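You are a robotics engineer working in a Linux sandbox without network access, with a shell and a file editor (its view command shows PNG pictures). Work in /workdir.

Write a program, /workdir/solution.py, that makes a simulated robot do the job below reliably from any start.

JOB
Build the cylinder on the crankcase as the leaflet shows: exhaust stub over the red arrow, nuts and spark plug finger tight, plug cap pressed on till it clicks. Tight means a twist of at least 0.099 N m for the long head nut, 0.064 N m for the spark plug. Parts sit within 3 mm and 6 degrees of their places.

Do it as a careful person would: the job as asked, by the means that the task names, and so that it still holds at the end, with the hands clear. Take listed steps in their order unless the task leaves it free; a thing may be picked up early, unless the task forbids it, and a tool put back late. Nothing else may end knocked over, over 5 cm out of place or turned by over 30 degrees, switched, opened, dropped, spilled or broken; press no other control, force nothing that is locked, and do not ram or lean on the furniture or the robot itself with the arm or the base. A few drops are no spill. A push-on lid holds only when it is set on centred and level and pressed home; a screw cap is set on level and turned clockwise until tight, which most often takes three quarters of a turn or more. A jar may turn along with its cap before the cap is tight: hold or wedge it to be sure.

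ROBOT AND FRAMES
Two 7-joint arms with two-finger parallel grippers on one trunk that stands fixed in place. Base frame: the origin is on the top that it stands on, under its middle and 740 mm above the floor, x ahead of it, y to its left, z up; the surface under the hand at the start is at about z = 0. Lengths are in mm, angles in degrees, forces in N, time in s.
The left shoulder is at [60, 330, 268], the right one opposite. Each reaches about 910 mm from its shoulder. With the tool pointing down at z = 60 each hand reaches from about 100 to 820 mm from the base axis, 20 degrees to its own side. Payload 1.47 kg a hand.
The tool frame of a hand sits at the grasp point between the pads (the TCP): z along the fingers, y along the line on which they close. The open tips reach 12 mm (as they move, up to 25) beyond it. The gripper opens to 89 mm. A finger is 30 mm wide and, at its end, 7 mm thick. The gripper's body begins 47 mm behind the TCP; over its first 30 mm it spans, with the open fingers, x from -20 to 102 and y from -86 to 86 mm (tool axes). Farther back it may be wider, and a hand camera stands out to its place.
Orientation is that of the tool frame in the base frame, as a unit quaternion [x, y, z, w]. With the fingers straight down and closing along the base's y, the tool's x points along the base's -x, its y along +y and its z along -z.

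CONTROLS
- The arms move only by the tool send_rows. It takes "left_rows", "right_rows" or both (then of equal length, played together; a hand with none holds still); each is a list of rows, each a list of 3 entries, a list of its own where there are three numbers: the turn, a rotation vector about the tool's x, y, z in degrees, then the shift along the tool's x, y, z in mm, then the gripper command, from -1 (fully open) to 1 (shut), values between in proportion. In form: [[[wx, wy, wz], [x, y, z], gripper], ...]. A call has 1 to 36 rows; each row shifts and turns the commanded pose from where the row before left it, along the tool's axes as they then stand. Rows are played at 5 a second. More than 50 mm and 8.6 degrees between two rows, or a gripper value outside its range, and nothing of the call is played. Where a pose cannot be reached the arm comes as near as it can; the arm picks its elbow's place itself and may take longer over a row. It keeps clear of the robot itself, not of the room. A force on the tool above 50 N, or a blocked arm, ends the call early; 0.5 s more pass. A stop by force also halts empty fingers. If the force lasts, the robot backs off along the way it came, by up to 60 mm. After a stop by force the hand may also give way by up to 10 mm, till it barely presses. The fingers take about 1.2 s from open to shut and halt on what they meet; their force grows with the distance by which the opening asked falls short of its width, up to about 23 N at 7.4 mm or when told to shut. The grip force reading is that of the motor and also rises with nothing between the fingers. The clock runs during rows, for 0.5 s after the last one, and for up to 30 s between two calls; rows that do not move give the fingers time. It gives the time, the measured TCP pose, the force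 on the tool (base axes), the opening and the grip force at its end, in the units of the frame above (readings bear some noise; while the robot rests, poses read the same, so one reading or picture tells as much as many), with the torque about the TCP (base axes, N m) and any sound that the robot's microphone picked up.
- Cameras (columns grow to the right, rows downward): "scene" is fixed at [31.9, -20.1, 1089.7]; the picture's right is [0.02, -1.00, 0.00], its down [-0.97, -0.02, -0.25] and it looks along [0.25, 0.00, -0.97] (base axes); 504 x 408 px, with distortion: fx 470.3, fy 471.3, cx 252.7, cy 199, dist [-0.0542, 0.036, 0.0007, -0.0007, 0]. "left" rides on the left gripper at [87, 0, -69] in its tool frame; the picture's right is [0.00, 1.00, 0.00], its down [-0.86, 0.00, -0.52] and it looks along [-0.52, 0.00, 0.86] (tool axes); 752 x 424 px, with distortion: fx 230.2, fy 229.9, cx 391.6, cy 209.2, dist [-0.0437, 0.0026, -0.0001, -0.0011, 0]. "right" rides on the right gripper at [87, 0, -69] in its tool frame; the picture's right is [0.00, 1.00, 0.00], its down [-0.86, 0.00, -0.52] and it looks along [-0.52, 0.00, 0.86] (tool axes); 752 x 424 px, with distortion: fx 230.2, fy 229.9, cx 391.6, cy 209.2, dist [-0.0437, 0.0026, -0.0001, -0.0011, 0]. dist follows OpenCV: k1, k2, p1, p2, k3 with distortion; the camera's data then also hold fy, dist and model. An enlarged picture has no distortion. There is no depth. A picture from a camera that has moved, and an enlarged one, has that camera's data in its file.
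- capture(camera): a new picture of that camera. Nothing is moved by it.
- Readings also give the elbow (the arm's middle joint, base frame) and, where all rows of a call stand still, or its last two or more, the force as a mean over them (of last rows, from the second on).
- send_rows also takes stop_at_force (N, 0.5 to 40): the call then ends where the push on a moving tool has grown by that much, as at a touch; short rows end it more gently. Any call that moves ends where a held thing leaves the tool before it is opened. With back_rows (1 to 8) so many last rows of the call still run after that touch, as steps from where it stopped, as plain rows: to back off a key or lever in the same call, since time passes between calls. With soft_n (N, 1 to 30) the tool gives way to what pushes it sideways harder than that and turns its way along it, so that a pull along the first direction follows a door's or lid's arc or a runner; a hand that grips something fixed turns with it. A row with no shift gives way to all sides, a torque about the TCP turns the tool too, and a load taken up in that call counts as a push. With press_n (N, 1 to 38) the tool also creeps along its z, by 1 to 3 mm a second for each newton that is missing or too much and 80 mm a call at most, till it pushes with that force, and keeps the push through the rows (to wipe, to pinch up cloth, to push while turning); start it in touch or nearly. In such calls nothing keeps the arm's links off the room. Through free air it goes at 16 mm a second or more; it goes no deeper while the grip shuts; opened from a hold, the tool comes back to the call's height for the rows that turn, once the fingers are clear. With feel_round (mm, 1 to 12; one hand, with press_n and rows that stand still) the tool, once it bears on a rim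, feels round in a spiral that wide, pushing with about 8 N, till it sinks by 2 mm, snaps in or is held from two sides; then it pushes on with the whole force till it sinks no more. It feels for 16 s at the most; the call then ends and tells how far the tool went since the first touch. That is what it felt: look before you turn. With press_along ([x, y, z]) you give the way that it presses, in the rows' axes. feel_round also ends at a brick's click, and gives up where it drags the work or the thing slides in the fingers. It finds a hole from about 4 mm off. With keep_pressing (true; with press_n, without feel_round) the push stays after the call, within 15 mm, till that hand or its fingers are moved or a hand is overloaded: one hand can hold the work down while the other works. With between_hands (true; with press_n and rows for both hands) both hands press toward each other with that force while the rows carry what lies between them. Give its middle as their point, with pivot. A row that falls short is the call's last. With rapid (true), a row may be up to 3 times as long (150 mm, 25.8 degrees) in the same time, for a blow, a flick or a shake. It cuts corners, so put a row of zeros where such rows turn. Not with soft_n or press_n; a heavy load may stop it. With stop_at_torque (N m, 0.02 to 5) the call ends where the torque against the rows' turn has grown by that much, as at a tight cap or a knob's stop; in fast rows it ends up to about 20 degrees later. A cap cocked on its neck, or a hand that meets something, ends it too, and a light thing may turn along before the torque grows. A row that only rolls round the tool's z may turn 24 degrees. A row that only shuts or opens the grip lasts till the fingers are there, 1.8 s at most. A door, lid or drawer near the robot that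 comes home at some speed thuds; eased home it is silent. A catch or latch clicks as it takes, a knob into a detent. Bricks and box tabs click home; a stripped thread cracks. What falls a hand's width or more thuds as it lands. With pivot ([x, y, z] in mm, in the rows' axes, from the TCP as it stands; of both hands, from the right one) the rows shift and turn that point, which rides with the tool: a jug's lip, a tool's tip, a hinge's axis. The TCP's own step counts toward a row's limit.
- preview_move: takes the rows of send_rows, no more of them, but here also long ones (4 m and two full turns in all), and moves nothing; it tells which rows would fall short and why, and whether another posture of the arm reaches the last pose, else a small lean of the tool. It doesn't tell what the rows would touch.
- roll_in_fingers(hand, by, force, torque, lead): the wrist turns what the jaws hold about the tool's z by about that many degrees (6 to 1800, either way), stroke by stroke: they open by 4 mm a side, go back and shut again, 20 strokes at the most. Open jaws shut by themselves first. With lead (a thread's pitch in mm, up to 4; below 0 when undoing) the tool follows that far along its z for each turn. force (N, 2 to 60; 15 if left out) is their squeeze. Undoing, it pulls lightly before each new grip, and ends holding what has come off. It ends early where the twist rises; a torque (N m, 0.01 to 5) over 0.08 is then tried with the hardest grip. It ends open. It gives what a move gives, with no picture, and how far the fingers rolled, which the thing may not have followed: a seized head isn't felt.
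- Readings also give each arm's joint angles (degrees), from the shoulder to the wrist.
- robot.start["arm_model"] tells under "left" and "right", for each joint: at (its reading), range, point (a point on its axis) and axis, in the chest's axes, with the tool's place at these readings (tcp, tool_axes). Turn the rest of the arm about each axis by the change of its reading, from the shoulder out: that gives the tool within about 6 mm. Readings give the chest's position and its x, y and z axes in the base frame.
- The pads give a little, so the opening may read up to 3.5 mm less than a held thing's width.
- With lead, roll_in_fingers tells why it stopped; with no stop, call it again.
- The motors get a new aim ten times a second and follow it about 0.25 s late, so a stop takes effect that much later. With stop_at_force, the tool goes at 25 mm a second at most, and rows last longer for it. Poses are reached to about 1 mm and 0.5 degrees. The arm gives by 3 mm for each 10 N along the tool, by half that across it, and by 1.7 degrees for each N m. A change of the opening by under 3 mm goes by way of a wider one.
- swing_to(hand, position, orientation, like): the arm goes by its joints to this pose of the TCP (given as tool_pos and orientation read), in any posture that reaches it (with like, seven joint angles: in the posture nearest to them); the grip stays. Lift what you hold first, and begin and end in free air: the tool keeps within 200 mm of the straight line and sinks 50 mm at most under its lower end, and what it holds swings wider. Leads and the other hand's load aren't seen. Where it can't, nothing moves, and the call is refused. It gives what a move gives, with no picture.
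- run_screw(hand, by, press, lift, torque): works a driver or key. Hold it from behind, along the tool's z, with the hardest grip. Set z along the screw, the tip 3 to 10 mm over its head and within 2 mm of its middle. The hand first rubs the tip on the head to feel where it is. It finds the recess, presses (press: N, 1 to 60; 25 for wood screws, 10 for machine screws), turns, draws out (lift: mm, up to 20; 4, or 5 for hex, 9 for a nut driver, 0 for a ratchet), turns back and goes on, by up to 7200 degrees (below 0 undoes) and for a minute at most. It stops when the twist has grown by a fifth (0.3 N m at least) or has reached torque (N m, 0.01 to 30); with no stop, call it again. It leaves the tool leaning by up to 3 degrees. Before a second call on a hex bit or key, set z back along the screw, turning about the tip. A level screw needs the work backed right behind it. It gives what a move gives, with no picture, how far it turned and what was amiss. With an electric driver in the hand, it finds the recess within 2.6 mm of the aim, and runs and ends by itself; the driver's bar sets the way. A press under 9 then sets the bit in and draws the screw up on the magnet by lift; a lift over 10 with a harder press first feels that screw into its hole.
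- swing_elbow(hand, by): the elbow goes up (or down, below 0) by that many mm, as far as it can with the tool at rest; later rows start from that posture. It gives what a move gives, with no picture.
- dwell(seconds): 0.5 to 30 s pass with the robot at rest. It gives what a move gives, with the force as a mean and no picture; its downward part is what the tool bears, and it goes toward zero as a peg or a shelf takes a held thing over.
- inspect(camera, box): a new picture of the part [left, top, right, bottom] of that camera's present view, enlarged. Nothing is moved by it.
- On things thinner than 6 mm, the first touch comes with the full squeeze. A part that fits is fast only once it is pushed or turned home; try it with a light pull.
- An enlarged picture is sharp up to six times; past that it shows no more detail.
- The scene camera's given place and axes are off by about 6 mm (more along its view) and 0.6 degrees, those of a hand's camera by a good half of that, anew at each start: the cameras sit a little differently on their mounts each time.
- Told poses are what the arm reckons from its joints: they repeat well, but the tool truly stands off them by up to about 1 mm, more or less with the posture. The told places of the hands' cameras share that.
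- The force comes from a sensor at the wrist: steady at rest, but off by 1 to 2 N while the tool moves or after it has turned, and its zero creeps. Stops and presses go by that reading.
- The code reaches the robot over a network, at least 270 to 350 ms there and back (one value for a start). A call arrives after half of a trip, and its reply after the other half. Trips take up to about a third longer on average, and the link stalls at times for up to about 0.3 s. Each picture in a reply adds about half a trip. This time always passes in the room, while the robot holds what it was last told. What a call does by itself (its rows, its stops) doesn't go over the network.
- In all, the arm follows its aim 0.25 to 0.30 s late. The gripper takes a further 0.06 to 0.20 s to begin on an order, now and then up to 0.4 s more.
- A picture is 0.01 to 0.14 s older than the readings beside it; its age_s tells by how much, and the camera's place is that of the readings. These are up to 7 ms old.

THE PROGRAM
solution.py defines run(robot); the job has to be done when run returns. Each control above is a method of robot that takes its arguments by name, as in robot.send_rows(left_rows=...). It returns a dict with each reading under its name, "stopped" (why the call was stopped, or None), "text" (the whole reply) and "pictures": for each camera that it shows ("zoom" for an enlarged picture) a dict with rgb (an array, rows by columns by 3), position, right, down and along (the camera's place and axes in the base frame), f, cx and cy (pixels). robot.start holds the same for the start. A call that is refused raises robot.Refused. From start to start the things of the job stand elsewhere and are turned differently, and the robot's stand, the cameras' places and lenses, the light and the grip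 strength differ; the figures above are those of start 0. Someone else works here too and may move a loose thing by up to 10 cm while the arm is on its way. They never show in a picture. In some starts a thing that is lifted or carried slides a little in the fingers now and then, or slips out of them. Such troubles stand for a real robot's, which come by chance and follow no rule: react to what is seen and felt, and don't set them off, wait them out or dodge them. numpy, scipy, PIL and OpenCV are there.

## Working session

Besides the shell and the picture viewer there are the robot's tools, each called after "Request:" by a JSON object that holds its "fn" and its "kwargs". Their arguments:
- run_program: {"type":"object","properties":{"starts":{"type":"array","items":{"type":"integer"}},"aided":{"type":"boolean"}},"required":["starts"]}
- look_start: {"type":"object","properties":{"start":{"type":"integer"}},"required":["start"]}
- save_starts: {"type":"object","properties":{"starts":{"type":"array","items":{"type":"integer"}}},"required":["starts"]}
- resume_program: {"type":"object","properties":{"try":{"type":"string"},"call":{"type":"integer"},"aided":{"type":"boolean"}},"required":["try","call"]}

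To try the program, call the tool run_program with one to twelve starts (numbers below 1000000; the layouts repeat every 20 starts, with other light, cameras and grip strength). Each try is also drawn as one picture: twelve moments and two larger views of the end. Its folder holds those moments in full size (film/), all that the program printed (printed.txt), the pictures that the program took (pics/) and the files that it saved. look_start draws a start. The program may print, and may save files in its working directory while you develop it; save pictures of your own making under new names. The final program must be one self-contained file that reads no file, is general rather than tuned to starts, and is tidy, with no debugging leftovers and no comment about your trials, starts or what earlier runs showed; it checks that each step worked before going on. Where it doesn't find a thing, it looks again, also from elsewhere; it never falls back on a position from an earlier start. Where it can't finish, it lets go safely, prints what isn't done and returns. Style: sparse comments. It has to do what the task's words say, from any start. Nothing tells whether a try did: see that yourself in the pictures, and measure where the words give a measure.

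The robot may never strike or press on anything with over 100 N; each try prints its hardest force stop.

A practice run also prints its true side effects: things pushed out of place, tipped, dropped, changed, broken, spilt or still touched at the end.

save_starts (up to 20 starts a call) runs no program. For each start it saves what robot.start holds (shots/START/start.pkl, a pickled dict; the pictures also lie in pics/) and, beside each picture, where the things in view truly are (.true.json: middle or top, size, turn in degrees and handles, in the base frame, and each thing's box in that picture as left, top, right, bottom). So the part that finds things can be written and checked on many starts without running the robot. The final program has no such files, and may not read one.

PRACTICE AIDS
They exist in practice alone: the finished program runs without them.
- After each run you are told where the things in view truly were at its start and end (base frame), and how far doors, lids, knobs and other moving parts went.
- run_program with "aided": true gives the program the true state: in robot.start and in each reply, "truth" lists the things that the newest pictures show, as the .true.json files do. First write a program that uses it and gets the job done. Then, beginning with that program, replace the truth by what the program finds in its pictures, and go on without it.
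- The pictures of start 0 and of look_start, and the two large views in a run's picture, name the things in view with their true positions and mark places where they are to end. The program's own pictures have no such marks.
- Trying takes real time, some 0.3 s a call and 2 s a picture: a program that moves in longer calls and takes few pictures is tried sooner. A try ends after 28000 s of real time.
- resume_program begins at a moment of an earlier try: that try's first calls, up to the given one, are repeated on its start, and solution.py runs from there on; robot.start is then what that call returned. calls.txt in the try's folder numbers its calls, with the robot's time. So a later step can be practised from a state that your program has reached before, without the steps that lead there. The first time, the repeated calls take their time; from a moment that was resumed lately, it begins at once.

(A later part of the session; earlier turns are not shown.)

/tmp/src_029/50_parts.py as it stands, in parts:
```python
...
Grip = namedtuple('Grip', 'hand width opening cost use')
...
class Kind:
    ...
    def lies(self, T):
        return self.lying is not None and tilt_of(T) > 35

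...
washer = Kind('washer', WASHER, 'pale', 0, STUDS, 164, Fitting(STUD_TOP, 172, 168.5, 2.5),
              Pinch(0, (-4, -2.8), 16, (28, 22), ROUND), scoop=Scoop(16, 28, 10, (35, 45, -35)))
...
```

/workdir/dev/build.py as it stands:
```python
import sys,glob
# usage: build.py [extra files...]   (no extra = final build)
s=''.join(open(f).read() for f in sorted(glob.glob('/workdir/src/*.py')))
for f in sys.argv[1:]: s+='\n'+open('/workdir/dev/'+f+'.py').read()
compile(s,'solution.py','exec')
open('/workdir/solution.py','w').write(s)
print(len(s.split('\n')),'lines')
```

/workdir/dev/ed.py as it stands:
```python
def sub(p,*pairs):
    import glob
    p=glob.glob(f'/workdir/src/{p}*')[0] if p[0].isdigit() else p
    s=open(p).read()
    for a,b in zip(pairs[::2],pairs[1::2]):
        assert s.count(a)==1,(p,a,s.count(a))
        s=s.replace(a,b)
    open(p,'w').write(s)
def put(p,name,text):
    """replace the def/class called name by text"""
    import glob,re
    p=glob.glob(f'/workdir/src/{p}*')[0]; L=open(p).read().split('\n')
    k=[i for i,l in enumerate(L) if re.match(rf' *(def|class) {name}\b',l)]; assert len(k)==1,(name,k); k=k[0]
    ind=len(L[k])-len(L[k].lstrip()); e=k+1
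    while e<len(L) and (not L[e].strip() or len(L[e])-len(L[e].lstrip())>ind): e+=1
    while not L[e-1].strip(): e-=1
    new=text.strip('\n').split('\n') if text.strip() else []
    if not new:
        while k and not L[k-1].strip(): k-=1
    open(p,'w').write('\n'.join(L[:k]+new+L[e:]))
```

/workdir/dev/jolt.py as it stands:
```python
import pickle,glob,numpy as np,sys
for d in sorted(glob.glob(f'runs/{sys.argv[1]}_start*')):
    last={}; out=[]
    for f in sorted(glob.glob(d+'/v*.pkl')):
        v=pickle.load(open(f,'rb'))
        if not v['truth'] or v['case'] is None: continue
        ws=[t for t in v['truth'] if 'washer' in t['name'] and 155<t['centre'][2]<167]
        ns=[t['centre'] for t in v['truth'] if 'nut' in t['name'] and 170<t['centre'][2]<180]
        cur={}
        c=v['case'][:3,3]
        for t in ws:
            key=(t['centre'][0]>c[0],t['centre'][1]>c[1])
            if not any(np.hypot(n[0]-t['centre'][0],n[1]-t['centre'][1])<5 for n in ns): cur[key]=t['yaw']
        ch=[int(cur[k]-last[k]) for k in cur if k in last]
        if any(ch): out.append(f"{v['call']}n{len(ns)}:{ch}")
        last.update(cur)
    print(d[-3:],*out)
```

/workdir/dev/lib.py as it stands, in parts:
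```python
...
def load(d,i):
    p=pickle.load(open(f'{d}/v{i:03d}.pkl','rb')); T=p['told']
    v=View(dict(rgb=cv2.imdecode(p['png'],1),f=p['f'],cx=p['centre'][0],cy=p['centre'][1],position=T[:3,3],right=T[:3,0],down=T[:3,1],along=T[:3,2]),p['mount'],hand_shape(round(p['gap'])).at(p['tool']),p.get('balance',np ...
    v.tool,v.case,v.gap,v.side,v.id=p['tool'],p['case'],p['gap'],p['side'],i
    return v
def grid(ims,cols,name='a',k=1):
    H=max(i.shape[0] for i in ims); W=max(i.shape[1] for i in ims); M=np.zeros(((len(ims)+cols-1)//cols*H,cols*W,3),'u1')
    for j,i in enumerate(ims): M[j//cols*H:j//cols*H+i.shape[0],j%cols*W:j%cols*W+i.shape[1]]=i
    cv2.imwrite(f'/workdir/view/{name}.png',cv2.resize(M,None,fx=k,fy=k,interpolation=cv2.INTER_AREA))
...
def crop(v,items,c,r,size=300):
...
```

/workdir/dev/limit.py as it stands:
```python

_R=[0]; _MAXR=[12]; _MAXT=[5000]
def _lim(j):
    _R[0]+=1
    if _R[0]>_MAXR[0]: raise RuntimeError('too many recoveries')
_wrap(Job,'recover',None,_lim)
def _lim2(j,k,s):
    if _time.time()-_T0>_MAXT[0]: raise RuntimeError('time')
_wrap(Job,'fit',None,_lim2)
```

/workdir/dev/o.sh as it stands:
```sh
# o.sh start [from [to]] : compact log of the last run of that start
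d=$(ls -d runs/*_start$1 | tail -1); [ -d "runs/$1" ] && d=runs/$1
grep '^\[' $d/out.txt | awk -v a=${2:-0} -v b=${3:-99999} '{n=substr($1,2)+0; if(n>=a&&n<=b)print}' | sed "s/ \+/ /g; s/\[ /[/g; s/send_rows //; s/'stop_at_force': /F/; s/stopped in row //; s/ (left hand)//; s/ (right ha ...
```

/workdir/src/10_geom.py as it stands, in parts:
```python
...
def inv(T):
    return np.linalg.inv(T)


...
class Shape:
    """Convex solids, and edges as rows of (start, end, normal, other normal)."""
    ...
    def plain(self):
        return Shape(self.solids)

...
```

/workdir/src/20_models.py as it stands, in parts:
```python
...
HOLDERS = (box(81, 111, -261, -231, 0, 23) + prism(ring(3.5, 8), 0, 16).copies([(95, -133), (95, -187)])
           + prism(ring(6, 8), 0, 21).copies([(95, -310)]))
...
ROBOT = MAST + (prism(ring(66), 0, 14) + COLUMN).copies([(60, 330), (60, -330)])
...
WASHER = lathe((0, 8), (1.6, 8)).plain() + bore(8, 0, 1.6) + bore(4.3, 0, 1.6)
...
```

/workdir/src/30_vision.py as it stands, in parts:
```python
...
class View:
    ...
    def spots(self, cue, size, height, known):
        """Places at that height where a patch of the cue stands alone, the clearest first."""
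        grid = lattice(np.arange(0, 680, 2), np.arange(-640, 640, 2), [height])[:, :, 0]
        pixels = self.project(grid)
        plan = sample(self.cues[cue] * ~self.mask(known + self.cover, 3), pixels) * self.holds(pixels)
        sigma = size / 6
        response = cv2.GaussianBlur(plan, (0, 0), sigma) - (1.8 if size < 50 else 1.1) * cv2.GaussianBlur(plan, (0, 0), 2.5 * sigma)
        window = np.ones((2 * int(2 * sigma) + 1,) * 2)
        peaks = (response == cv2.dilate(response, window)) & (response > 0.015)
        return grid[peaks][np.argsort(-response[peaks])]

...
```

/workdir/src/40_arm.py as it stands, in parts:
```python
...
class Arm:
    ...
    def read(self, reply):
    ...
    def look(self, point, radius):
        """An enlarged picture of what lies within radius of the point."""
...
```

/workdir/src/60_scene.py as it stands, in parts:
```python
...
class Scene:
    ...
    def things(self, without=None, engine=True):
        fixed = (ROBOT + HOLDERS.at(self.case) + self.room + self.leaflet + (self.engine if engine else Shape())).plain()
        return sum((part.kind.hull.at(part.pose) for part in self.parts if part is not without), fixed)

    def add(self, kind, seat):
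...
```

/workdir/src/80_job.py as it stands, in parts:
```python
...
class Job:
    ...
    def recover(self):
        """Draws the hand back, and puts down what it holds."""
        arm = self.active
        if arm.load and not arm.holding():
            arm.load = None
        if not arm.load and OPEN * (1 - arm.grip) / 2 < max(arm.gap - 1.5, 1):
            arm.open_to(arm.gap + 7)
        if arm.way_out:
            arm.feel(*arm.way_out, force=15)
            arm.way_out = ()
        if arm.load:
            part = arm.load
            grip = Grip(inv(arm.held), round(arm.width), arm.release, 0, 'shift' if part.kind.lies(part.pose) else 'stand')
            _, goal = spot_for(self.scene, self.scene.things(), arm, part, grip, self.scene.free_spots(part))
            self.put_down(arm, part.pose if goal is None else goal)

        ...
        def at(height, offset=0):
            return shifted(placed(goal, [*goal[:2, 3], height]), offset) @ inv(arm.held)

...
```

```bash
cd /workdir && cat > /tmp/p5.py <<'EOF'
exec(open('dev/ed.py').read())
sub('30',"""        response = cv2.GaussianBlur(plan, (0, 0), sigma) - (1.8 if size < 50 else 1.1) * cv2.GaussianBlur(plan, (0, 0), 2.5 * sigma)
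""","""        patch, around = (cv2.GaussianBlur(plan, (0, 0), sigma * k) for k in (1, 2.5))
        response = patch - (1.8 if size < 50 else 1.1) * around
""")
sub('60',"""        fixed = (ROBOT + HOLDERS.at(self.case) + self.room + self.leaflet + (self.engine if engine else Shape())).plain()
        return sum((part.kind.hull.at(part.pose) for part in self.parts if part is not without), fixed)
""","""        fixed = ROBOT + HOLDERS.at(self.case) + self.room + self.leaflet + (self.engine if engine else Shape())
        return sum((part.kind.hull.at(part.pose) for part in self.parts if part is not without), fixed.plain())
""")
sub('80',"""            part = arm.load
            grip = Grip(inv(arm.held), round(arm.width), arm.release, 0, 'shift' if part.kind.lies(part.pose) else 'stand')
""","""            part = arm.load
            use = 'shift' if part.kind.lies(part.pose) else 'stand'
            grip = Grip(inv(arm.held), round(arm.width), arm.release, 0, use)
""")
EOF
python3 /tmp/p5.py; sed -i 's/_MAXT=\[5000\]/_MAXT=[7000]/' dev/limit.py; python3 dev/build.py debug limit; cp -r src /tmp/src_032
```

```text
2001 lines
```

Request:
{"fn": "run_program", "kwargs": {"starts": [280,282,284,285,286,288,289,290,292,294,295,298], "aided": true}}

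```text
start 280: the program ran to its end; ended at 1491 s after 503 calls; force stops 0; side effects: none; picture: runs/032_start280/film.png
truly, at the start (base frame, mm): green base gasket middle [233.0, 295.0, 18.0], turned -90.0 degrees; black cylinder barrel middle [359.0, 160.0, 43.0], turned -90.0 degrees; copper head gasket middle [360.0, 295.0, 18.0], turned -90.0 degrees; cylinder head middle [233.0, 173.0, 22.0], turned 122.0 degrees; hollow dowel middle [363.0, 17.0, 17.0], turned -82.0 degrees; head washer middle [210.0, -140.0, 18.0], turned -90.0 degrees; head washer middle [210.0, -195.0, 18.0], turned -90.0 degrees; head washer middle [210.0, -250.0, 18.0], turned -90.0 degrees; head washer middle [210.0, -305.0, 18.0], turned -90.0 degrees; long head nut middle [142.0, -271.0, 7.0], turned 82.0 degrees; long head nut middle [307.0, -322.0, 20.0], turned 155.0 degrees; long head nut middle [457.0, -356.0, 7.0], turned 87.0 degrees; long head nut middle [413.0, -17.0, 20.0], turned 121.0 degrees; spark plug middle [138.0, -126.0, 32.0], turned 120.0 degrees; red plug cap middle [332.0, -173.0, 38.0], turned 31.0 degrees; cylinder leaflet middle [570.0, -61.0, 133.0], turned -91.0 degrees
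truly, at the end (base frame, mm): green base gasket middle [249.0, -11.0, 73.0], turned -89.0 degrees; black cylinder barrel middle [242.0, -11.0, 106.0], turned -90.0 degrees; copper head gasket middle [249.0, -10.0, 140.0], turned -180.0 degrees; cylinder head middle [250.0, -11.0, 152.0], turned 90.0 degrees; head washer middle [221.0, 18.0, 165.0], turned -75.0 degrees; head washer middle [279.0, -40.0, 165.0], turned -75.0 degrees; head washer middle [278.0, 18.0, 165.0], turned -74.0 degrees; head washer middle [221.0, -40.0, 165.0], turned -76.0 degrees; long head nut middle [279.0, 18.0, 176.0], turned 148.0 degrees; long head nut middle [279.0, -40.0, 176.0], turned -59.0 degrees; long head nut middle [221.0, -40.0, 176.0], turned -4.0 degrees; long head nut middle [221.0, 18.0, 176.0], turned -180.0 degrees; spark plug middle [250.0, -11.0, 173.0], turned 138.0 degrees; red plug cap middle [250.0, -11.0, 196.0], turned 31.0 degrees; crankcase stand middle [250.0, -11.0, 93.0], turned -90.0 degrees; cylinder parts board middle [295.0, -10.0, 12.0], turned -90.0 degrees
the fingers missed the dowel; trying again
the nut slipped from the fingers; trying again
The cylinder is built.

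start 282: the program ran to its end; ended at 1510 s after 423 calls; force stops 0; side effects: none; picture: runs/032_start282/film.png
truly, at the start (base frame, mm): green base gasket middle [283.0, 295.0, 18.0], turned -90.0 degrees; black cylinder barrel middle [409.0, 160.0, 43.0], turned -90.0 degrees; copper head gasket middle [410.0, 295.0, 18.0], turned -90.0 degrees; cylinder head middle [237.0, 174.0, 22.0], turned 131.0 degrees; hollow dowel middle [224.0, -338.0, 17.0], turned -136.0 degrees; hollow dowel middle [273.0, -103.0, 17.0], turned -151.0 degrees; head washer middle [260.0, -140.0, 18.0], turned -90.0 degrees; head washer middle [260.0, -195.0, 18.0], turned -90.0 degrees; head washer middle [260.0, -250.0, 18.0], turned -90.0 degrees; head washer middle [260.0, -305.0, 18.0], turned -90.0 degrees; long head nut middle [356.0, -187.0, 20.0], turned 125.0 degrees; long head nut middle [473.0, -233.0, 20.0], turned 65.0 degrees; long head nut middle [177.0, -336.0, 10.0], turned 8.0 degrees; long head nut middle [163.0, -154.0, 10.0], turned -73.0 degrees; spark plug middle [413.0, -88.0, 42.0], turned 57.0 degrees; red plug cap middle [241.0, -382.0, 38.0], turned -178.0 degrees
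truly, at the end (base frame, mm): green base gasket middle [299.0, -10.0, 73.0], turned -91.0 degrees; black cylinder barrel middle [292.0, -9.0, 106.0], turned -90.0 degrees; copper head gasket middle [300.0, -10.0, 140.0], turned 179.0 degrees; cylinder head middle [300.0, -10.0, 152.0], turned 90.0 degrees; hollow dowel middle [271.0, 19.0, 72.0], turned -143.0 degrees; head washer middle [271.0, 20.0, 165.0], turned -75.0 degrees; head washer middle [329.0, -39.0, 165.0], turned -73.0 degrees; head washer middle [329.0, 19.0, 165.0], turned -76.0 degrees; head washer middle [271.0, -38.0, 165.0], turned -77.0 degrees; long head nut middle [271.0, 19.0, 176.0], turned -135.0 degrees; long head nut middle [329.0, -39.0, 176.0], turned -156.0 degrees; long head nut middle [271.0, -39.0, 176.0], turned 142.0 degrees; long head nut middle [329.0, 19.0, 176.0], turned 39.0 degrees; spark plug middle [300.0, -10.0, 173.0], turned 124.0 degrees; red plug cap middle [300.0, -10.0, 196.0], turned -89.0 degrees; crankcase stand middle [300.0, -10.0, 93.0], turned -90.0 degrees
the fingers missed the nut; trying again
The cylinder is built.

start 284: the program ran to its end; ended at 1245 s after 383 calls; force stops 0; side effects: none; picture: runs/032_start284/film.png
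truly, at the start (base frame, mm): green base gasket middle [283.0, 395.0, 18.0], turned -90.0 degrees; black cylinder barrel middle [409.0, 276.0, 43.0], turned 47.0 degrees; copper head gasket middle [410.0, 395.0, 18.0], turned -90.0 degrees; cylinder head middle [248.0, 275.0, 22.0], turned -100.0 degrees; hollow dowel middle [351.0, -136.0, 17.0], turned -59.0 degrees; hollow dowel middle [172.0, -22.0, 7.0], turned -8.0 degrees; head washer middle [260.0, -40.0, 18.0], turned -90.0 degrees; head washer middle [260.0, -95.0, 18.0], turned -90.0 degrees; head washer middle [260.0, -150.0, 18.0], turned -90.0 degrees; head washer middle [260.0, -205.0, 18.0], turned -90.0 degrees; long head nut middle [437.0, 132.0, 20.0], turned -112.0 degrees; long head nut middle [382.0, -33.0, 20.0], turned 76.0 degrees; long head nut middle [381.0, -192.0, 20.0], turned 28.0 degrees; long head nut middle [432.0, -17.0, 20.0], turned 104.0 degrees; spark plug middle [419.0, -98.0, 42.0], turned -147.0 degrees; red plug cap middle [424.0, -273.0, 38.0], turned -168.0 degrees
truly, at the end (base frame, mm): green base gasket middle [301.0, 91.0, 73.0], turned -180.0 degrees; black cylinder barrel middle [294.0, 91.0, 106.0], turned -89.0 degrees; copper head gasket middle [301.0, 91.0, 140.0], turned 180.0 degrees; cylinder head middle [301.0, 92.0, 152.0], turned -90.0 degrees; hollow dowel middle [272.0, 120.0, 72.0], turned -34.0 degrees; head washer middle [272.0, 120.0, 165.0], turned -78.0 degrees; head washer middle [330.0, 63.0, 165.0], turned -92.0 degrees; head washer middle [330.0, 120.0, 165.0], turned -74.0 degrees; head washer middle [272.0, 62.0, 165.0], turned -76.0 degrees; long head nut middle [331.0, 62.0, 176.0], turned -23.0 degrees; long head nut middle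 [272.0, 120.0, 176.0], turned 166.0 degrees; long head nut middle [273.0, 62.0, 176.0], turned 156.0 degrees; long head nut middle [330.0, 120.0, 176.0], turned 171.0 degrees; spark plug middle [301.0, 91.0, 173.0], turned -133.0 degrees; red plug cap middle [301.0, 91.0, 196.0], turned -123.0 degrees; crankcase stand middle [302.0, 91.0, 93.0], turned -90.0 degrees
the fingers missed the nut; trying again
The cylinder is built.

start 285: the program ran to its end; ended at 1379 s after 450 calls; force stops 0; side effects: none; picture: runs/032_start285/film.png
truly, at the start (base frame, mm): green base gasket middle [233.0, 295.0, 18.0], turned -90.0 degrees; black cylinder barrel middle [352.0, 176.0, 43.0], turned 103.0 degrees; copper head gasket middle [360.0, 295.0, 18.0], turned -90.0 degrees; cylinder head middle [204.0, 182.0, 22.0], turned 71.0 degrees; hollow dowel middle [408.0, -34.0, 17.0], turned 9.0 degrees; head washer middle [210.0, -140.0, 18.0], turned -90.0 degrees; head washer middle [210.0, -195.0, 18.0], turned -90.0 degrees; head washer middle [210.0, -250.0, 18.0], turned -90.0 degrees; head washer middle [210.0, -305.0, 18.0], turned -90.0 degrees; long head nut middle [274.0, -248.0, 20.0], turned -114.0 degrees; long head nut middle [229.0, -399.0, 20.0], turned 123.0 degrees; long head nut middle [304.0, -200.0, 20.0], turned 174.0 degrees; long head nut middle [342.0, 12.0, 20.0], turned -179.0 degrees; spark plug middle [117.0, -199.0, 32.0], turned 99.0 degrees; red plug cap middle [425.0, -295.0, 38.0], turned -11.0 degrees; cylinder leaflet middle [568.0, -27.0, 133.0], turned -87.0 degrees
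truly, at the end (base frame, mm): green base gasket middle [250.0, -9.0, 73.0], turned -90.0 degrees; black cylinder barrel middle [243.0, -9.0, 106.0], turned -91.0 degrees; copper head gasket middle [249.0, -10.0, 140.0], turned 180.0 degrees; cylinder head middle [250.0, -10.0, 152.0], turned 90.0 degrees; hollow dowel middle [221.0, 20.0, 72.0], turned 23.0 degrees; head washer middle [221.0, 19.0, 165.0], turned -74.0 degrees; head washer middle [279.0, -39.0, 165.0], turned -75.0 degrees; head washer middle [279.0, 19.0, 165.0], turned -95.0 degrees; head washer middle [221.0, -39.0, 165.0], turned -75.0 degrees; long head nut middle [279.0, 19.0, 176.0], turned -20.0 degrees; long head nut middle [221.0, -38.0, 176.0], turned -81.0 degrees; long head nut middle [279.0, -39.0, 176.0], turned -77.0 degrees; long head nut middle [221.0, 20.0, 176.0], turned -151.0 degrees; spark plug middle [250.0, -10.0, 173.0], turned 121.0 degrees; red plug cap middle [250.0, -10.0, 196.0], turned 49.0 degrees; cylinder leaflet middle [568.0, -27.0, 133.0], turned -87.0 degrees
the fingers missed the dowel; trying again
The cylinder is built.

start 286: the program ran to its end; ended at 1648 s after 488 calls; force stops 0; side effects: none; picture: runs/032_start286/film.png
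truly, at the start (base frame, mm): green base gasket middle [283.0, 345.0, 18.0], turned -90.0 degrees; black cylinder barrel middle [433.0, 58.0, 43.0], turned -178.0 degrees; copper head gasket middle [410.0, 345.0, 18.0], turned -90.0 degrees; cylinder head middle [203.0, 192.0, 21.0], turned -61.0 degrees; hollow dowel middle [164.0, -206.0, 7.0], turned -4.0 degrees; hollow dowel middle [179.0, 30.0, 7.0], turned -66.0 degrees; head washer middle [260.0, -90.0, 18.0], turned -90.0 degrees; head washer middle [260.0, -145.0, 18.0], turned -90.0 degrees; head washer middle [260.0, -200.0, 18.0], turned -90.0 degrees; head washer middle [260.0, -255.0, 18.0], turned -90.0 degrees; long head nut middle [223.0, -221.0, 20.0], turned 166.0 degrees; long head nut middle [392.0, -311.0, 20.0], turned 84.0 degrees; long head nut middle [334.0, -264.0, 20.0], turned -177.0 degrees; long head nut middle [435.0, -274.0, 20.0], turned -110.0 degrees; spark plug middle [451.0, -83.0, 42.0], turned -67.0 degrees; red plug cap middle [464.0, -165.0, 38.0], turned -61.0 degrees
truly, at the end (base frame, mm): green base gasket middle [300.0, 39.0, 73.0], turned -91.0 degrees; black cylinder barrel middle [293.0, 39.0, 106.0], turned -91.0 degrees; copper head gasket middle [301.0, 39.0, 140.0], turned 179.0 degrees; cylinder head middle [300.0, 39.0, 152.0], turned -90.0 degrees; hollow dowel middle [272.0, 69.0, 72.0], turned 19.0 degrees; hollow dowel middle [329.0, 9.0, 72.0], turned -53.0 degrees; head washer middle [272.0, 68.0, 165.0], turned -76.0 degrees; head washer middle [329.0, 9.0, 165.0], turned -75.0 degrees; head washer middle [330.0, 68.0, 165.0], turned -62.0 degrees; head washer middle [271.0, 10.0, 165.0], turned -74.0 degrees; long head nut middle [272.0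, 69.0, 176.0], turned -90.0 degrees; long head nut middle [271.0, 11.0, 176.0], turned -175.0 degrees; long head nut middle [329.0, 10.0, 176.0], turned -50.0 degrees; long head nut middle [330.0, 68.0, 176.0], turned 79.0 degrees; spark plug middle [300.0, 39.0, 173.0], turned -58.0 degrees; red plug cap middle [300.0, 39.0, 196.0], turned -31.0 degrees
the nut is not on its seat; trying again
the nut is not where it was seen; trying again
The cylinder is built.

start 288: the program ran to its end; ended at 1301 s after 392 calls; force stops 0; side effects: none; picture: runs/032_start288/film.png
truly, at the start (base frame, mm): green base gasket middle [233.0, 295.0, 18.0], turned -90.0 degrees; black cylinder barrel middle [359.0, 160.0, 43.0], turned -90.0 degrees; copper head gasket middle [360.0, 295.0, 18.0], turned -90.0 degrees; cylinder head middle [199.0, 182.0, 22.0], turned 69.0 degrees; hollow dowel middle [130.0, -126.0, 7.0], turned -21.0 degrees; hollow dowel middle [444.0, 59.0, 7.0], turned -173.0 degrees; head washer middle [210.0, -140.0, 18.0], turned -90.0 degrees; head washer middle [210.0, -195.0, 18.0], turned -90.0 degrees; head washer middle [210.0, -250.0, 18.0], turned -90.0 degrees; head washer middle [210.0, -305.0, 18.0], turned -90.0 degrees; long head nut middle [124.0, 7.0, 10.0], turned 168.0 degrees; long head nut middle [273.0, -415.0, 10.0], turned -22.0 degrees; long head nut middle [330.0, -182.0, 20.0], turned 92.0 degrees; long head nut middle [428.0, -46.0, 20.0], turned 48.0 degrees; spark plug middle [381.0, 16.0, 42.0], turned 50.0 degrees; red plug cap middle [305.0, -117.0, 38.0], turned -178.0 degrees
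truly, at the end (base frame, mm): green base gasket middle [250.0, -9.0, 73.0], turned -89.0 degrees; black cylinder barrel middle [243.0, -9.0, 106.0], turned -89.0 degrees; copper head gasket middle [250.0, -9.0, 140.0], turned -180.0 degrees; cylinder head middle [251.0, -9.0, 152.0], turned 90.0 degrees; hollow dowel middle [280.0, -38.0, 72.0], turned -123.0 degrees; head washer middle [221.0, 20.0, 165.0], turned -77.0 degrees; head washer middle [279.0, -38.0, 165.0], turned -75.0 degrees; head washer middle [279.0, 20.0, 165.0], turned -75.0 degrees; head washer middle [222.0, -38.0, 165.0], turned -71.0 degrees; long head nut middle [221.0, 20.0, 176.0], turned 33.0 degrees; long head nut middle [221.0, -38.0, 176.0], turned 159.0 degrees; long head nut middle [279.0, 20.0, 176.0], turned 176.0 degrees; long head nut middle [279.0, -38.0, 176.0], turned 129.0 degrees; spark plug middle [251.0, -9.0, 173.0], turned 138.0 degrees; red plug cap middle [251.0, -9.0, 196.0], turned -164.0 degrees; crankcase stand middle [250.0, -9.0, 93.0], turned -90.0 degrees
The cylinder is built.

start 289: the program ran to its end; ended at 1560 s after 503 calls; force stops 0; side effects: none; picture: runs/032_start289/film.png
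truly, at the start (base frame, mm): green base gasket middle [283.0, 345.0, 18.0], turned -90.0 degrees; black cylinder barrel middle [437.0, 187.0, 43.0], turned -76.0 degrees; copper head gasket middle [410.0, 345.0, 18.0], turned -90.0 degrees; cylinder head middle [275.0, 210.0, 22.0], turned -90.0 degrees; hollow dowel middle [162.0, -61.0, 7.0], turned 28.0 degrees; hollow dowel middle [169.0, 117.0, 7.0], turned 162.0 degrees; head washer middle [260.0, -90.0, 18.0], turned -90.0 degrees; head washer middle [260.0, -145.0, 18.0], turned -90.0 degrees; head washer middle [260.0, -200.0, 18.0], turned -90.0 degrees; head washer middle [260.0, -255.0, 18.0], turned -90.0 degrees; long head nut middle [421.0, -332.0, 20.0], turned 100.0 degrees; long head nut middle [504.0, -168.0, 7.0], turned -91.0 degrees; long head nut middle [179.0, -248.0, 10.0], turned -99.0 degrees; long head nut middle [501.0, -110.0, 7.0], turned -86.0 degrees; spark plug middle [302.0, -305.0, 42.0], turned -23.0 degrees; red plug cap middle [287.0, -381.0, 10.0], turned -3.0 degrees
truly, at the end (base frame, mm): green base gasket middle [299.0, 40.0, 73.0], turned -91.0 degrees; black cylinder barrel middle [291.0, 40.0, 106.0], turned -90.0 degrees; copper head gasket middle [300.0, 40.0, 140.0], turned 179.0 degrees; cylinder head middle [300.0, 41.0, 152.0], turned -91.0 degrees; hollow dowel middle [271.0, 69.0, 72.0], turned -10.0 degrees; hollow dowel middle [328.0, 11.0, 72.0], turned 118.0 degrees; head washer middle [271.0, 69.0, 165.0], turned -75.0 degrees; head washer middle [329.0, 11.0, 165.0], turned -77.0 degrees; head washer middle [329.0, 69.0, 165.0], turned -60.0 degrees; head washer middle [270.0, 11.0, 165.0], turned -76.0 degrees; long head nut middle [328.0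, 11.0, 176.0], turned -166.0 degrees; long head nut middle [270.0, 11.0, 176.0], turned -63.0 degrees; long head nut middle [271.0, 69.0, 176.0], turned 17.0 degrees; long head nut middle [329.0, 69.0, 176.0], turned -80.0 degrees; spark plug middle [300.0, 41.0, 173.0], turned 8.0 degrees; red plug cap middle [300.0, 41.0, 196.0], turned -110.0 degrees
The cylinder is built.

start 290: the program ran to its end; ended at 1271 s after 404 calls; force stops 0; side effects: none; picture: runs/032_start290/film.png
truly, at the start (base frame, mm): green base gasket middle [283.0, 345.0, 18.0], turned -90.0 degrees; black cylinder barrel middle [403.0, 190.0, 43.0], turned 21.0 degrees; copper head gasket middle [410.0, 345.0, 18.0], turned -90.0 degrees; cylinder head middle [273.0, 180.0, 22.0], turned 91.0 degrees; hollow dowel middle [196.0, -101.0, 7.0], turned -35.0 degrees; hollow dowel middle [470.0, -130.0, 17.0], turned 1.0 degrees; head washer middle [260.0, -90.0, 18.0], turned -90.0 degrees; head washer middle [260.0, -145.0, 18.0], turned -90.0 degrees; head washer middle [260.0, -200.0, 18.0], turned -90.0 degrees; head washer middle [260.0, -255.0, 18.0], turned -90.0 degrees; long head nut middle [338.0, -287.0, 20.0], turned 164.0 degrees; long head nut middle [403.0, -131.0, 20.0], turned 167.0 degrees; long head nut middle [438.0, -227.0, 20.0], turned 92.0 degrees; long head nut middle [187.0, -248.0, 10.0], turned 126.0 degrees; spark plug middle [428.0, 45.0, 42.0], turned -128.0 degrees; red plug cap middle [200.0, -287.0, 28.0], turned 45.0 degrees
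truly, at the end (base frame, mm): green base gasket middle [301.0, 39.0, 73.0], turned -90.0 degrees; black cylinder barrel middle [293.0, 39.0, 106.0], turned -90.0 degrees; copper head gasket middle [302.0, 39.0, 140.0], turned -180.0 degrees; cylinder head middle [300.0, 40.0, 152.0], turned 90.0 degrees; hollow dowel middle [330.0, 10.0, 72.0], turned -60.0 degrees; hollow dowel middle [272.0, 68.0, 72.0], turned 24.0 degrees; head washer middle [271.0, 69.0, 165.0], turned -72.0 degrees; head washer middle [330.0, 11.0, 165.0], turned -73.0 degrees; head washer middle [330.0, 69.0, 165.0], turned -60.0 degrees; head washer middle [272.0, 10.0, 165.0], turned -52.0 degrees; long head nut middle [272.0, 10.0, 176.0], turned -65.0 degrees; long head nut middle [272.0, 68.0, 176.0], turned -107.0 degrees; long head nut middle [330.0, 69.0, 176.0], turned -65.0 degrees; long head nut middle [330.0, 11.0, 176.0], turned -119.0 degrees; spark plug middle [300.0, 40.0, 173.0], turned -57.0 degrees; red plug cap middle [300.0, 40.0, 196.0], turned 75.0 degrees
The cylinder is built.

start 292: the program ran to its end; ended at 1307 s after 424 calls; force stops 0; side effects: none; picture: runs/032_start292/film.png
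truly, at the start (base frame, mm): green base gasket middle [233.0, 295.0, 18.0], turned -90.0 degrees; black cylinder barrel middle [359.0, 160.0, 43.0], turned -90.0 degrees; copper head gasket middle [360.0, 295.0, 18.0], turned -90.0 degrees; cylinder head middle [122.0, 131.0, 18.0], turned -66.0 degrees; hollow dowel middle [418.0, -28.0, 17.0], turned 158.0 degrees; hollow dowel middle [386.0, -93.0, 17.0], turned 17.0 degrees; long head nut middle [178.0, -113.0, 20.0], turned 7.0 degrees; long head nut middle [129.0, -121.0, 10.0], turned 105.0 degrees; long head nut middle [371.0, -180.0, 20.0], turned -144.0 degrees; long head nut middle [177.0, -150.0, 20.0], turned 95.0 degrees; spark plug middle [442.0, -294.0, 32.0], turned 149.0 degrees; red plug cap middle [239.0, -357.0, 38.0], turned -171.0 degrees; cylinder leaflet middle [565.0, -35.0, 133.0], turned -95.0 degrees; crankcase stand middle [250.0, -10.0, 93.0], turned -90.0 degrees; cylinder parts board middle [295.0, -10.0, 12.0], turned -90.0 degrees; red t-shirt middle [294.0, -734.0, 53.0], its own corners (two of the hem, then the upper outer ends) [[284.0, -669.0, 6.0], [258.0, -681.0, 5.0], [295.0, -648.0, 5.0], [187.0, -713.0, 58.0]], the middle of its top edge [257.0, -767.0, 107.0], 11% lying open
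truly, at the end (base frame, mm): green base gasket middle [251.0, -9.0, 73.0], turned -91.0 degrees; black cylinder barrel middle [243.0, -9.0, 106.0], turned -90.0 degrees; copper head gasket middle [251.0, -9.0, 140.0], turned 179.0 degrees; cylinder head middle [251.0, -9.0, 152.0], turned -90.0 degrees; hollow dowel middle [280.0, -38.0, 72.0], turned 172.0 degrees; hollow dowel middle [222.0, 20.0, 72.0], turned 53.0 degrees; head washer middle [280.0, 20.0, 165.0], turned -74.0 degrees; head washer middle [222.0, -38.0, 165.0], turned -75.0 degrees; long head nut middle [222.0, 20.0, 176.0], turned 82.0 degrees; long head nut middle [222.0, -38.0, 176.0], turned -155.0 degrees; long head nut middle [280.0, 20.0, 176.0], turned -21.0 degrees; long head nut middle [280.0, -38.0, 176.0], turned -161.0 degrees; spark plug middle [251.0, -9.0, 173.0], turned -145.0 degrees; red plug cap middle [251.0, -9.0, 196.0], turned -156.0 degrees; crankcase stand middle [251.0, -9.0, 93.0], turned -90.0 degrees; cylinder leaflet middle [565.0, -35.0, 133.0], turned -95.0 degrees
the barrel is not where it was seen; trying again
The cylinder is built.

start 294: the program ran to its end; ended at 1137 s after 358 calls; force stops 0; side effects: none; picture: runs/032_start294/film.png
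truly, at the start (base frame, mm): green base gasket middle [283.0, 295.0, 18.0], turned -90.0 degrees; black cylinder barrel middle [447.0, 5.0, 43.0], turned -174.0 degrees; copper head gasket middle [410.0, 295.0, 18.0], turned -90.0 degrees; cylinder head middle [346.0, 145.0, 22.0], turned 137.0 degrees; hollow dowel middle [461.0, -200.0, 17.0], turned 80.0 degrees; hollow dowel middle [417.0, -238.0, 17.0], turned -55.0 degrees; head washer middle [260.0, -140.0, 18.0], turned -90.0 degrees; head washer middle [260.0, -195.0, 18.0], turned -90.0 degrees; head washer middle [260.0, -250.0, 18.0], turned -90.0 degrees; head washer middle [260.0, -305.0, 18.0], turned -90.0 degrees; long head nut middle [448.0, -111.0, 20.0], turned -108.0 degrees; long head nut middle [352.0, -347.0, 20.0], turned -163.0 degrees; long head nut middle [226.0, -225.0, 20.0], turned -17.0 degrees; long head nut middle [193.0, -150.0, 10.0], turned 76.0 degrees; spark plug middle [200.0, -266.0, 32.0], turned -91.0 degrees; red plug cap middle [164.0, -75.0, 28.0], turned -154.0 degrees
truly, at the end (base frame, mm): green base gasket middle [300.0, -10.0, 73.0], turned -90.0 degrees; black cylinder barrel middle [292.0, -10.0, 106.0], turned -90.0 degrees; copper head gasket middle [300.0, -9.0, 140.0], turned -180.0 degrees; cylinder head middle [299.0, -10.0, 152.0], turned 90.0 degrees; hollow dowel middle [329.0, -39.0, 72.0], turned 97.0 degrees; hollow dowel middle [271.0, 19.0, 72.0], turned -23.0 degrees; head washer middle [271.0, 20.0, 165.0], turned -75.0 degrees; head washer middle [329.0, -39.0, 165.0], turned -75.0 degrees; head washer middle [329.0, 19.0, 165.0], turned -75.0 degrees; head washer middle [272.0, -38.0, 165.0], turned -75.0 degrees; long head nut middle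 [329.0, -39.0, 176.0], turned -27.0 degrees; long head nut middle [271.0, -39.0, 176.0], turned -20.0 degrees; long head nut middle [329.0, 19.0, 176.0], turned 99.0 degrees; long head nut middle [271.0, 19.0, 176.0], turned -77.0 degrees; spark plug middle [299.0, -10.0, 173.0], turned -75.0 degrees; red plug cap middle [299.0, -10.0, 196.0], turned -139.0 degrees
The cylinder is built.

start 295: the program ran to its end; ended at 1292 s after 401 calls; force stops 0; side effects: none; picture: runs/032_start295/film.png
truly, at the start (base frame, mm): green base gasket middle [283.0, 345.0, 18.0], turned -90.0 degrees; black cylinder barrel middle [422.0, 200.0, 43.0], turned 139.0 degrees; copper head gasket middle [410.0, 345.0, 18.0], turned -90.0 degrees; cylinder head middle [218.0, 214.0, 22.0], turned 63.0 degrees; hollow dowel middle [166.0, -240.0, 7.0], turned -110.0 degrees; hollow dowel middle [415.0, -357.0, 7.0], turned -102.0 degrees; head washer middle [260.0, -90.0, 18.0], turned -90.0 degrees; head washer middle [260.0, -145.0, 18.0], turned -90.0 degrees; head washer middle [260.0, -200.0, 18.0], turned -90.0 degrees; head washer middle [260.0, -255.0, 18.0], turned -90.0 degrees; long head nut middle [163.0, 58.0, 10.0], turned 165.0 degrees; long head nut middle [448.0, 90.0, 20.0], turned 110.0 degrees; long head nut middle [334.0, -267.0, 20.0], turned 46.0 degrees; long head nut middle [466.0, -184.0, 20.0], turned -60.0 degrees; spark plug middle [357.0, -135.0, 42.0], turned 164.0 degrees; red plug cap middle [342.0, -339.0, 38.0], turned -31.0 degrees
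truly, at the end (base frame, mm): green base gasket middle [299.0, 40.0, 73.0], turned -91.0 degrees; black cylinder barrel middle [291.0, 41.0, 106.0], turned -90.0 degrees; copper head gasket middle [299.0, 40.0, 140.0], turned 179.0 degrees; cylinder head middle [299.0, 41.0, 152.0], turned 90.0 degrees; hollow dowel middle [328.0, 11.0, 72.0], turned -100.0 degrees; hollow dowel middle [271.0, 70.0, 72.0], turned -63.0 degrees; head washer middle [271.0, 69.0, 165.0], turned -69.0 degrees; head washer middle [329.0, 11.0, 165.0], turned -76.0 degrees; head washer middle [329.0, 69.0, 165.0], turned -60.0 degrees; head washer middle [270.0, 11.0, 165.0], turned -75.0 degrees; long head nut middle [271.0, 70.0, 176.0], turned -75.0 degrees; long head nut middle [328.0, 11.0, 176.0], turned -131.0 degrees; long head nut middle [270.0, 12.0, 176.0], turned -155.0 degrees; long head nut middle [329.0, 69.0, 176.0], turned 117.0 degrees; spark plug middle [299.0, 41.0, 173.0], turned -162.0 degrees; red plug cap middle [299.0, 41.0, 196.0], turned 29.0 degrees
The cylinder is built.

start 298: the program ran to its end; ended at 1285 s after 411 calls; force stops 0; side effects: none; picture: runs/032_start298/film.png
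truly, at the start (base frame, mm): green base gasket middle [283.0, 345.0, 18.0], turned -90.0 degrees; black cylinder barrel middle [409.0, 210.0, 43.0], turned -90.0 degrees; copper head gasket middle [410.0, 345.0, 18.0], turned -90.0 degrees; cylinder head middle [202.0, 205.0, 21.0], turned -52.0 degrees; hollow dowel middle [450.0, 68.0, 17.0], turned 117.0 degrees; hollow dowel middle [177.0, 51.0, 7.0], turned 126.0 degrees; head washer middle [260.0, -90.0, 18.0], turned -90.0 degrees; head washer middle [260.0, -145.0, 18.0], turned -90.0 degrees; head washer middle [260.0, -200.0, 18.0], turned -90.0 degrees; head washer middle [260.0, -255.0, 18.0], turned -90.0 degrees; long head nut middle [419.0, -34.0, 20.0], turned -8.0 degrees; long head nut middle [172.0, -189.0, 10.0], turned -147.0 degrees; long head nut middle [314.0, -111.0, 20.0], turned 146.0 degrees; long head nut middle [424.0, -232.0, 20.0], turned 158.0 degrees; spark plug middle [441.0, -171.0, 42.0], turned -155.0 degrees; red plug cap middle [447.0, 12.0, 38.0], turned 80.0 degrees
truly, at the end (base frame, mm): green base gasket middle [300.0, 40.0, 73.0], turned -89.0 degrees; black cylinder barrel middle [293.0, 40.0, 106.0], turned -89.0 degrees; copper head gasket middle [301.0, 40.0, 140.0], turned 180.0 degrees; cylinder head middle [300.0, 40.0, 152.0], turned -89.0 degrees; hollow dowel middle [271.0, 69.0, 72.0], turned 122.0 degrees; hollow dowel middle [330.0, 12.0, 72.0], turned 69.0 degrees; head washer middle [271.0, 68.0, 165.0], turned -74.0 degrees; head washer middle [330.0, 11.0, 165.0], turned -76.0 degrees; head washer middle [329.0, 69.0, 165.0], turned -61.0 degrees; head washer middle [271.0, 11.0, 165.0], turned -75.0 degrees; long head nut middle [330.0,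 11.0, 176.0], turned 169.0 degrees; long head nut middle [272.0, 11.0, 176.0], turned -36.0 degrees; long head nut middle [271.0, 69.0, 176.0], turned -118.0 degrees; long head nut middle [329.0, 69.0, 176.0], turned -49.0 degrees; spark plug middle [300.0, 40.0, 173.0], turned -101.0 degrees; red plug cap middle [300.0, 40.0, 196.0], turned 65.0 degrees
the fingers missed the dowel; trying again
The cylinder is built.
```

```bash
cd /workdir; for s in 280 282 284 285 286 288 289 290 292 294 295 298; do echo "-- $s"; W=110 sh dev/o.sh $s | grep -E "RECOVER|REFUSED|SHORT|\] end|Error|False" | grep -v "RECOVER The cyl"; done; python3 dev/jolt.py 032
```

```text
-- 280
[43 94s] RECOVER the fingers missed the dowel; trying again [363.2 17.4 42.1] y30 0.0 [36.7 16.9 12. 130.4 -6.
[94 219s] check v35 False 0.87 [0.3 0.5 4. ] y1 t5.9 T[-0.4 0.7 3.5] y1 t6
[273 720s] RECOVER the nut slipped from the fingers; trying again [306.4 -322.6 113.4] y-175 t179.8 0.0 [64.3 
[503 1491s] end real 3830
-- 282
[95 234s] check v33 False 0.56 [-0.3 0.2 2.8] y-1 t5.3 T[-0.5 -2.1 4.5] y1 t5
[257 669s] RECOVER the fingers missed the nut; trying again [162.7 -154.2 30.9] y-163 0.0 [97.5 24.3 -19.4 122
[423 1510s] end real 3766
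-- 284
[294 886s] RECOVER the fingers missed the nut; trying again [380.7 -193.4 46.1] y-122 t179.9 0.0 [82. 44.5 -30
[383 1245s] end real 3664
-- 285
[43 93s] RECOVER the fingers missed the dowel; trying again [409.8 -34.3 42.2] y45 t179.8 0.0 [32.9 16.2 7.1 1
[115 262s] check v35 False 0.88 [-0.1 1. 3.7] y0 t4.3 T[-1.3 0.5 3.5] y0 t4
[450 1378s] end real 3666
-- 286
[93 245s] check v32 False 0.6 [0.1 1. 0.7] y1 t3.1 T[1.2 0.1 3.5] y1 t5
[288 877s] check v64 False 0.69 [-0.5 -2.5 0. ] y45 t0.0 T[1.1 -3.1 0.4] y46 t0
[290 880s] check v65 False 0.71 [-0.3 -2.5 -0. ] y43 t0.0 T[1.1 -3.1 0.4] y46 t0
[292 884s] check v66 False 0.75 [-0.1 -2.4 0. ] y45 t0.0 T[1.1 -3.1 0.4] y46 t0
[294 888s] check v67 False 0.83 [-0.5 -2. 0. ] y-14 t0.0 T[1.1 -3.1 0.4] y46 t0
[294 888s] RECOVER the nut is not on its seat; trying again [327.5 11.9 230.7] y-178 t179.8 21.2 [35.1 -7.1 16
[325 960s] check v78 False 0.47 [-1. -0.7 0. ] T[-1. -0.3 0.2] y15 t0
[327 967s] check v79 False 0.25 [-0.7 -0.9 -0. ] T[-1. -0.3 0.2] y15 t0
[329 970s] check v80 False 0.29 [-1. -1. 0.] T[-1. -0.3 0.2] y15 t0
[337 990s] RECOVER the nut is not where it was seen; trying again [393.3 -52.8 116.5] y-74 t159.8 az106 26.4 [
[488 1648s] end real 4293
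-- 288
[392 1301s] end real 3559
-- 289
[222 636s] check v63 False 0.0 [1.3 0.3 0. ] T[0.7 0.3 0.2] y15 t0
[264 798s] check v68 False 0.41 [0. -0.5 -0. ] T[1.4 -1.8 0.2] y29 t0
[333 1008s] check v76 False 0.0 [-0. -0. 0.] T[0.6 -1. 0.2] y14 t0
[503 1560s] end real 3865
-- 290
[86 196s] check v31 False 0.53 [1.8 1.1 1.7] y-2 t3.0 T[2. 1.4 6.5] y0 t7
[100 221s] check v32 False 0.91 [0.8 0.2 3.3] y-1 t5.7 T[1. 1.4 3.5] y-1 t5
[404 1271s] end real 3594
-- 292
[82 195s] check v30 False 0.86 [0.7 0.8 4.3] y-1 t5.3 T[0.3 0.8 4.5] y-1 t6
[94 220s] check v31 False 0.94 [0.9 0.7 4.1] y-1 t5.4 T[0.3 0.8 3.5] y-1 t5
[123 271s] RECOVER the barrel is not where it was seen; trying again [369.8 60.5 128.2] y0 t179.6 42.3 [50.1 1
[424 1307s] end real 3118
-- 294
[239 658s] check v60 False 0.0 [0. 0. 0.] T[0.5 -0.2 0.2] y15 t0
[358 1137s] end real 2857
-- 295
[97 242s] check v34 False 0.87 [-0.3 -0.7 3.7] y0 t5.4 T[0.4 -1.9 3.5] y0 t5
[401 1292s] end real 3534
-- 298
[59 126s] RECOVER the fingers missed the dowel; trying again [176.9 50.9 31.8] y75 t179.5 0.0 [56.2 9.6 15.9 1
[95 216s] check v34 False 0.86 [-1.2 -0.4 4.4] y1 t3.9 T[-0.3 -0.4 4.5] y1 t5
[107 237s] check v35 False 0.93 [-0.8 -0.4 4.4] y1 t4.9 T[-0.3 -0.4 4.5] y1 t5
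[411 1285s] end real 3605
280
282
284 223n1:[-2, 1, -1]
285 289n1:[0, 0, 1] 318n2:[1, -1]
286 288n2:[-1, -1]
288
289 263n2:[-1, -1]
290 261n1:[0, 0, -1] 319n3:[1]
292
294
295
298 238n0:[0, 0, 1] 267n1:[0, -3, 0]
```

```bash
cd /workdir; W=190 sh dev/o.sh 286 262 345 | sed 's/press_along: [^}]*feel/feel/' | cut -c1-170; python3 - <<'EOF'
exec(open('/workdir/dev/lib.py').read())
ims=[]
for d,i,s in [('286',78,2),('286',79,2),('286',80,2),('286',81,2),('289',63,0),('289',68,1),('289',76,2),('294',60,2)]:
    v=load('runs/032_start'+d,i); T=v.case@washer.seats[s]
    ims.append(crop(v,[(WASHER,T)],T[:3,3],22,330))
grid(ims,4)
EOF
```

```text
[263 712s] rec nut v62 [333.5 -263.6 20. ] 0.85 [333.6 -263.5 10. ] y33 t0.0 T[0.4 -0.5 0. ] y-87 t0
[263 712s] plan right fit 6.04 [333.6 -263.5 40.9] y33 open 27 -> [327.9 12.1 196.5] y75
[267 722s] grasped 13.2 [-0.5 0. 0.5] [23.2 -27.9 -10.5 163.3 -7. 44.4 -14.5]
[269 726s] hold v63 [82. 85.] [1.9 0.2 -0. ] [-0. 0. -1.] 13.2 T[1. -0.6 0.1] y-44 t0
[271 731s] > {F4} [8: touch] [327.2 10.4 207.9] [0.1 -0.1 0.6] 13.2
[272 737s] > {press_n: 3 feel_round: 3} [the right tool went since the first touch: [2.0 0.9 -3.5] 4: it sank 
[272 737s] lowered [30.9 -28.3 172.8] y75 t0.0 [44.3 -5.1 7.3 126.6 0.8 58.4 -23.2]
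[276 754s] > dwell {} [settle] [329.1 8.8 199.5] [4.5 2.2 -3.4] 13.2
[278 761s] > dwell {} [settle] [326.7 9.0 199.9] [0.6 -2.5 0.3] 12.8
[280 767s] > dwell {} [settle] [328.5 7.1 199.1] [2.7 -5.7 -1.7] 12.8
[282 774s] > dwell {} [settle] [326.7 8.8 200.0] [0.9 -2.7 0.5] 13.2
[283 778s] > {stop_at_torque: 0.09} [7: the torque grew by the amount asked] [329.3 11.8 199.6] [-0.1 2.7 -3.7] 12.8
[284 839s] > roll_in_fingers {} [fingers rolled: 1080.0 strokes: 7] [328.5 9.8 195.5] [-0.3 2.3 -3.1] 21.2
[285 863s] > roll_in_fingers {} [fingers rolled: 132.0 strokes: 3 stopped: the twist at the wrist rose to the torque asked for] [328.4 10.1 194.6] [-0.7 3.8 -4.9] 21.2
[286 875s] > roll_in_fingers {} [fingers rolled: 1.0 strokes: 2 stopped: the twist at the wrist rose to the torque asked for] [328.5 10.0 194.4] [-0.8 3.6 -4.7] 21.2
[288 877s] check v64 False 0.69 [-0.5 -2.5 0. ] y45 t0.0 T[1.1 -3.1 0.4] y46 t0
[290 880s] check v65 False 0.71 [-0.3 -2.5 -0. ] y43 t0.0 T[1.1 -3.1 0.4] y46 t0
[292 884s] check v66 False 0.75 [-0.1 -2.4 0. ] y45 t0.0 T[1.1 -3.1 0.4] y46 t0
[294 888s] check v67 False 0.83 [-0.5 -2. 0. ] y-14 t0.0 T[1.1 -3.1 0.4] y46 t0
[294 888s] RECOVER the nut is not on its seat; trying again [327.5 11.9 230.7] y-178 t179.8 21.2 [35.1 -7.1 16.2 124.1 2.1 62.6 -131.9]
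[296 892s] relocate v68 [77. 77. 77. 20.] [299.4 39.5 0. ] [298.8 40.9 0. ] y0 t0.0
[298 898s] scan v69 missing [(nut 1)]
[304 914s] scan v70 missing [(nut 1)]
[310 929s] scan v71 missing [(nut 1)]
[313 933s] rec nut v73 [416. 60. 24.] 0.33 [402.2 66.9 16.5] y55 t89.3 az-35 T[-81.4 -52.2 159.4] y46 t0
[313 933s] scan v72 missing [(nut 1)]
[315 939s] scan v74 missing [(nut 1)]
[317 944s] scan v75 missing [(nut 1)]
[324 960s] rec nut v77 [322. -56. 24.] 0.49 [318.8 -49.6 10. ] y46 t0.0 T[10.2 58.6 156. ] y46 t0
[324 960s] scan v76 missing []
[325 960s] check v78 False 0.47 [-1. -0.7 0. ] T[-1. -0.3 0.2] y15 t0
[327 967s] check v79 False 0.25 [-0.7 -0.9 -0. ] T[-1. -0.3 0.2] y15 t0
[329 970s] check v80 False 0.29 [-1. -1. 0.] T[-1. -0.3 0.2] y15 t0
[331 974s] check v81 True 0.54 [-0.8 -1. 0. ] T[-1. -0.3 0.2] y15 t0
[331 974s] plan left stand 52.88 [319.3 -51.1 42. ] y-74 t160.0 az106 open 27 -> [417.4 66.3 41.9] y-61 t160.0 az119
[333 982s] rec nut v82 [318.8 -49.6 20. ] 0.0 [321.2 -44.4 10. ] y58 t0.0 T[7.8 53.4 156. ] y46 t0
[335 985s] rec nut v83 [318.8 -49.6 20. ] 0.0 [310.7 -69.2 28.8] y29 t0.0 T[18.3 78.2 137.2] y46 t0
[337 990s] rec nut v84 [318.8 -49.6 20. ] 0.0 [314.7 -42.2 10. ] y33 t0.0 T[14.3 51.2 156. ] y46 t0
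[337 990s] RECOVER the nut is not where it was seen; trying again [393.3 -52.8 116.5] y-74 t159.8 az106 26.4 [31.4 31.1 25.6 94.8 -19.5 77.4 -10.5]
[339 994s] relocate v85 [73. 73. 74. 63.] [300.9 38.9 0. ] y-1 t0.0 [301.4 38.7 0. ] y-1 t0.0
[341 1000s] scan v86 missing [(nut 1)]
```

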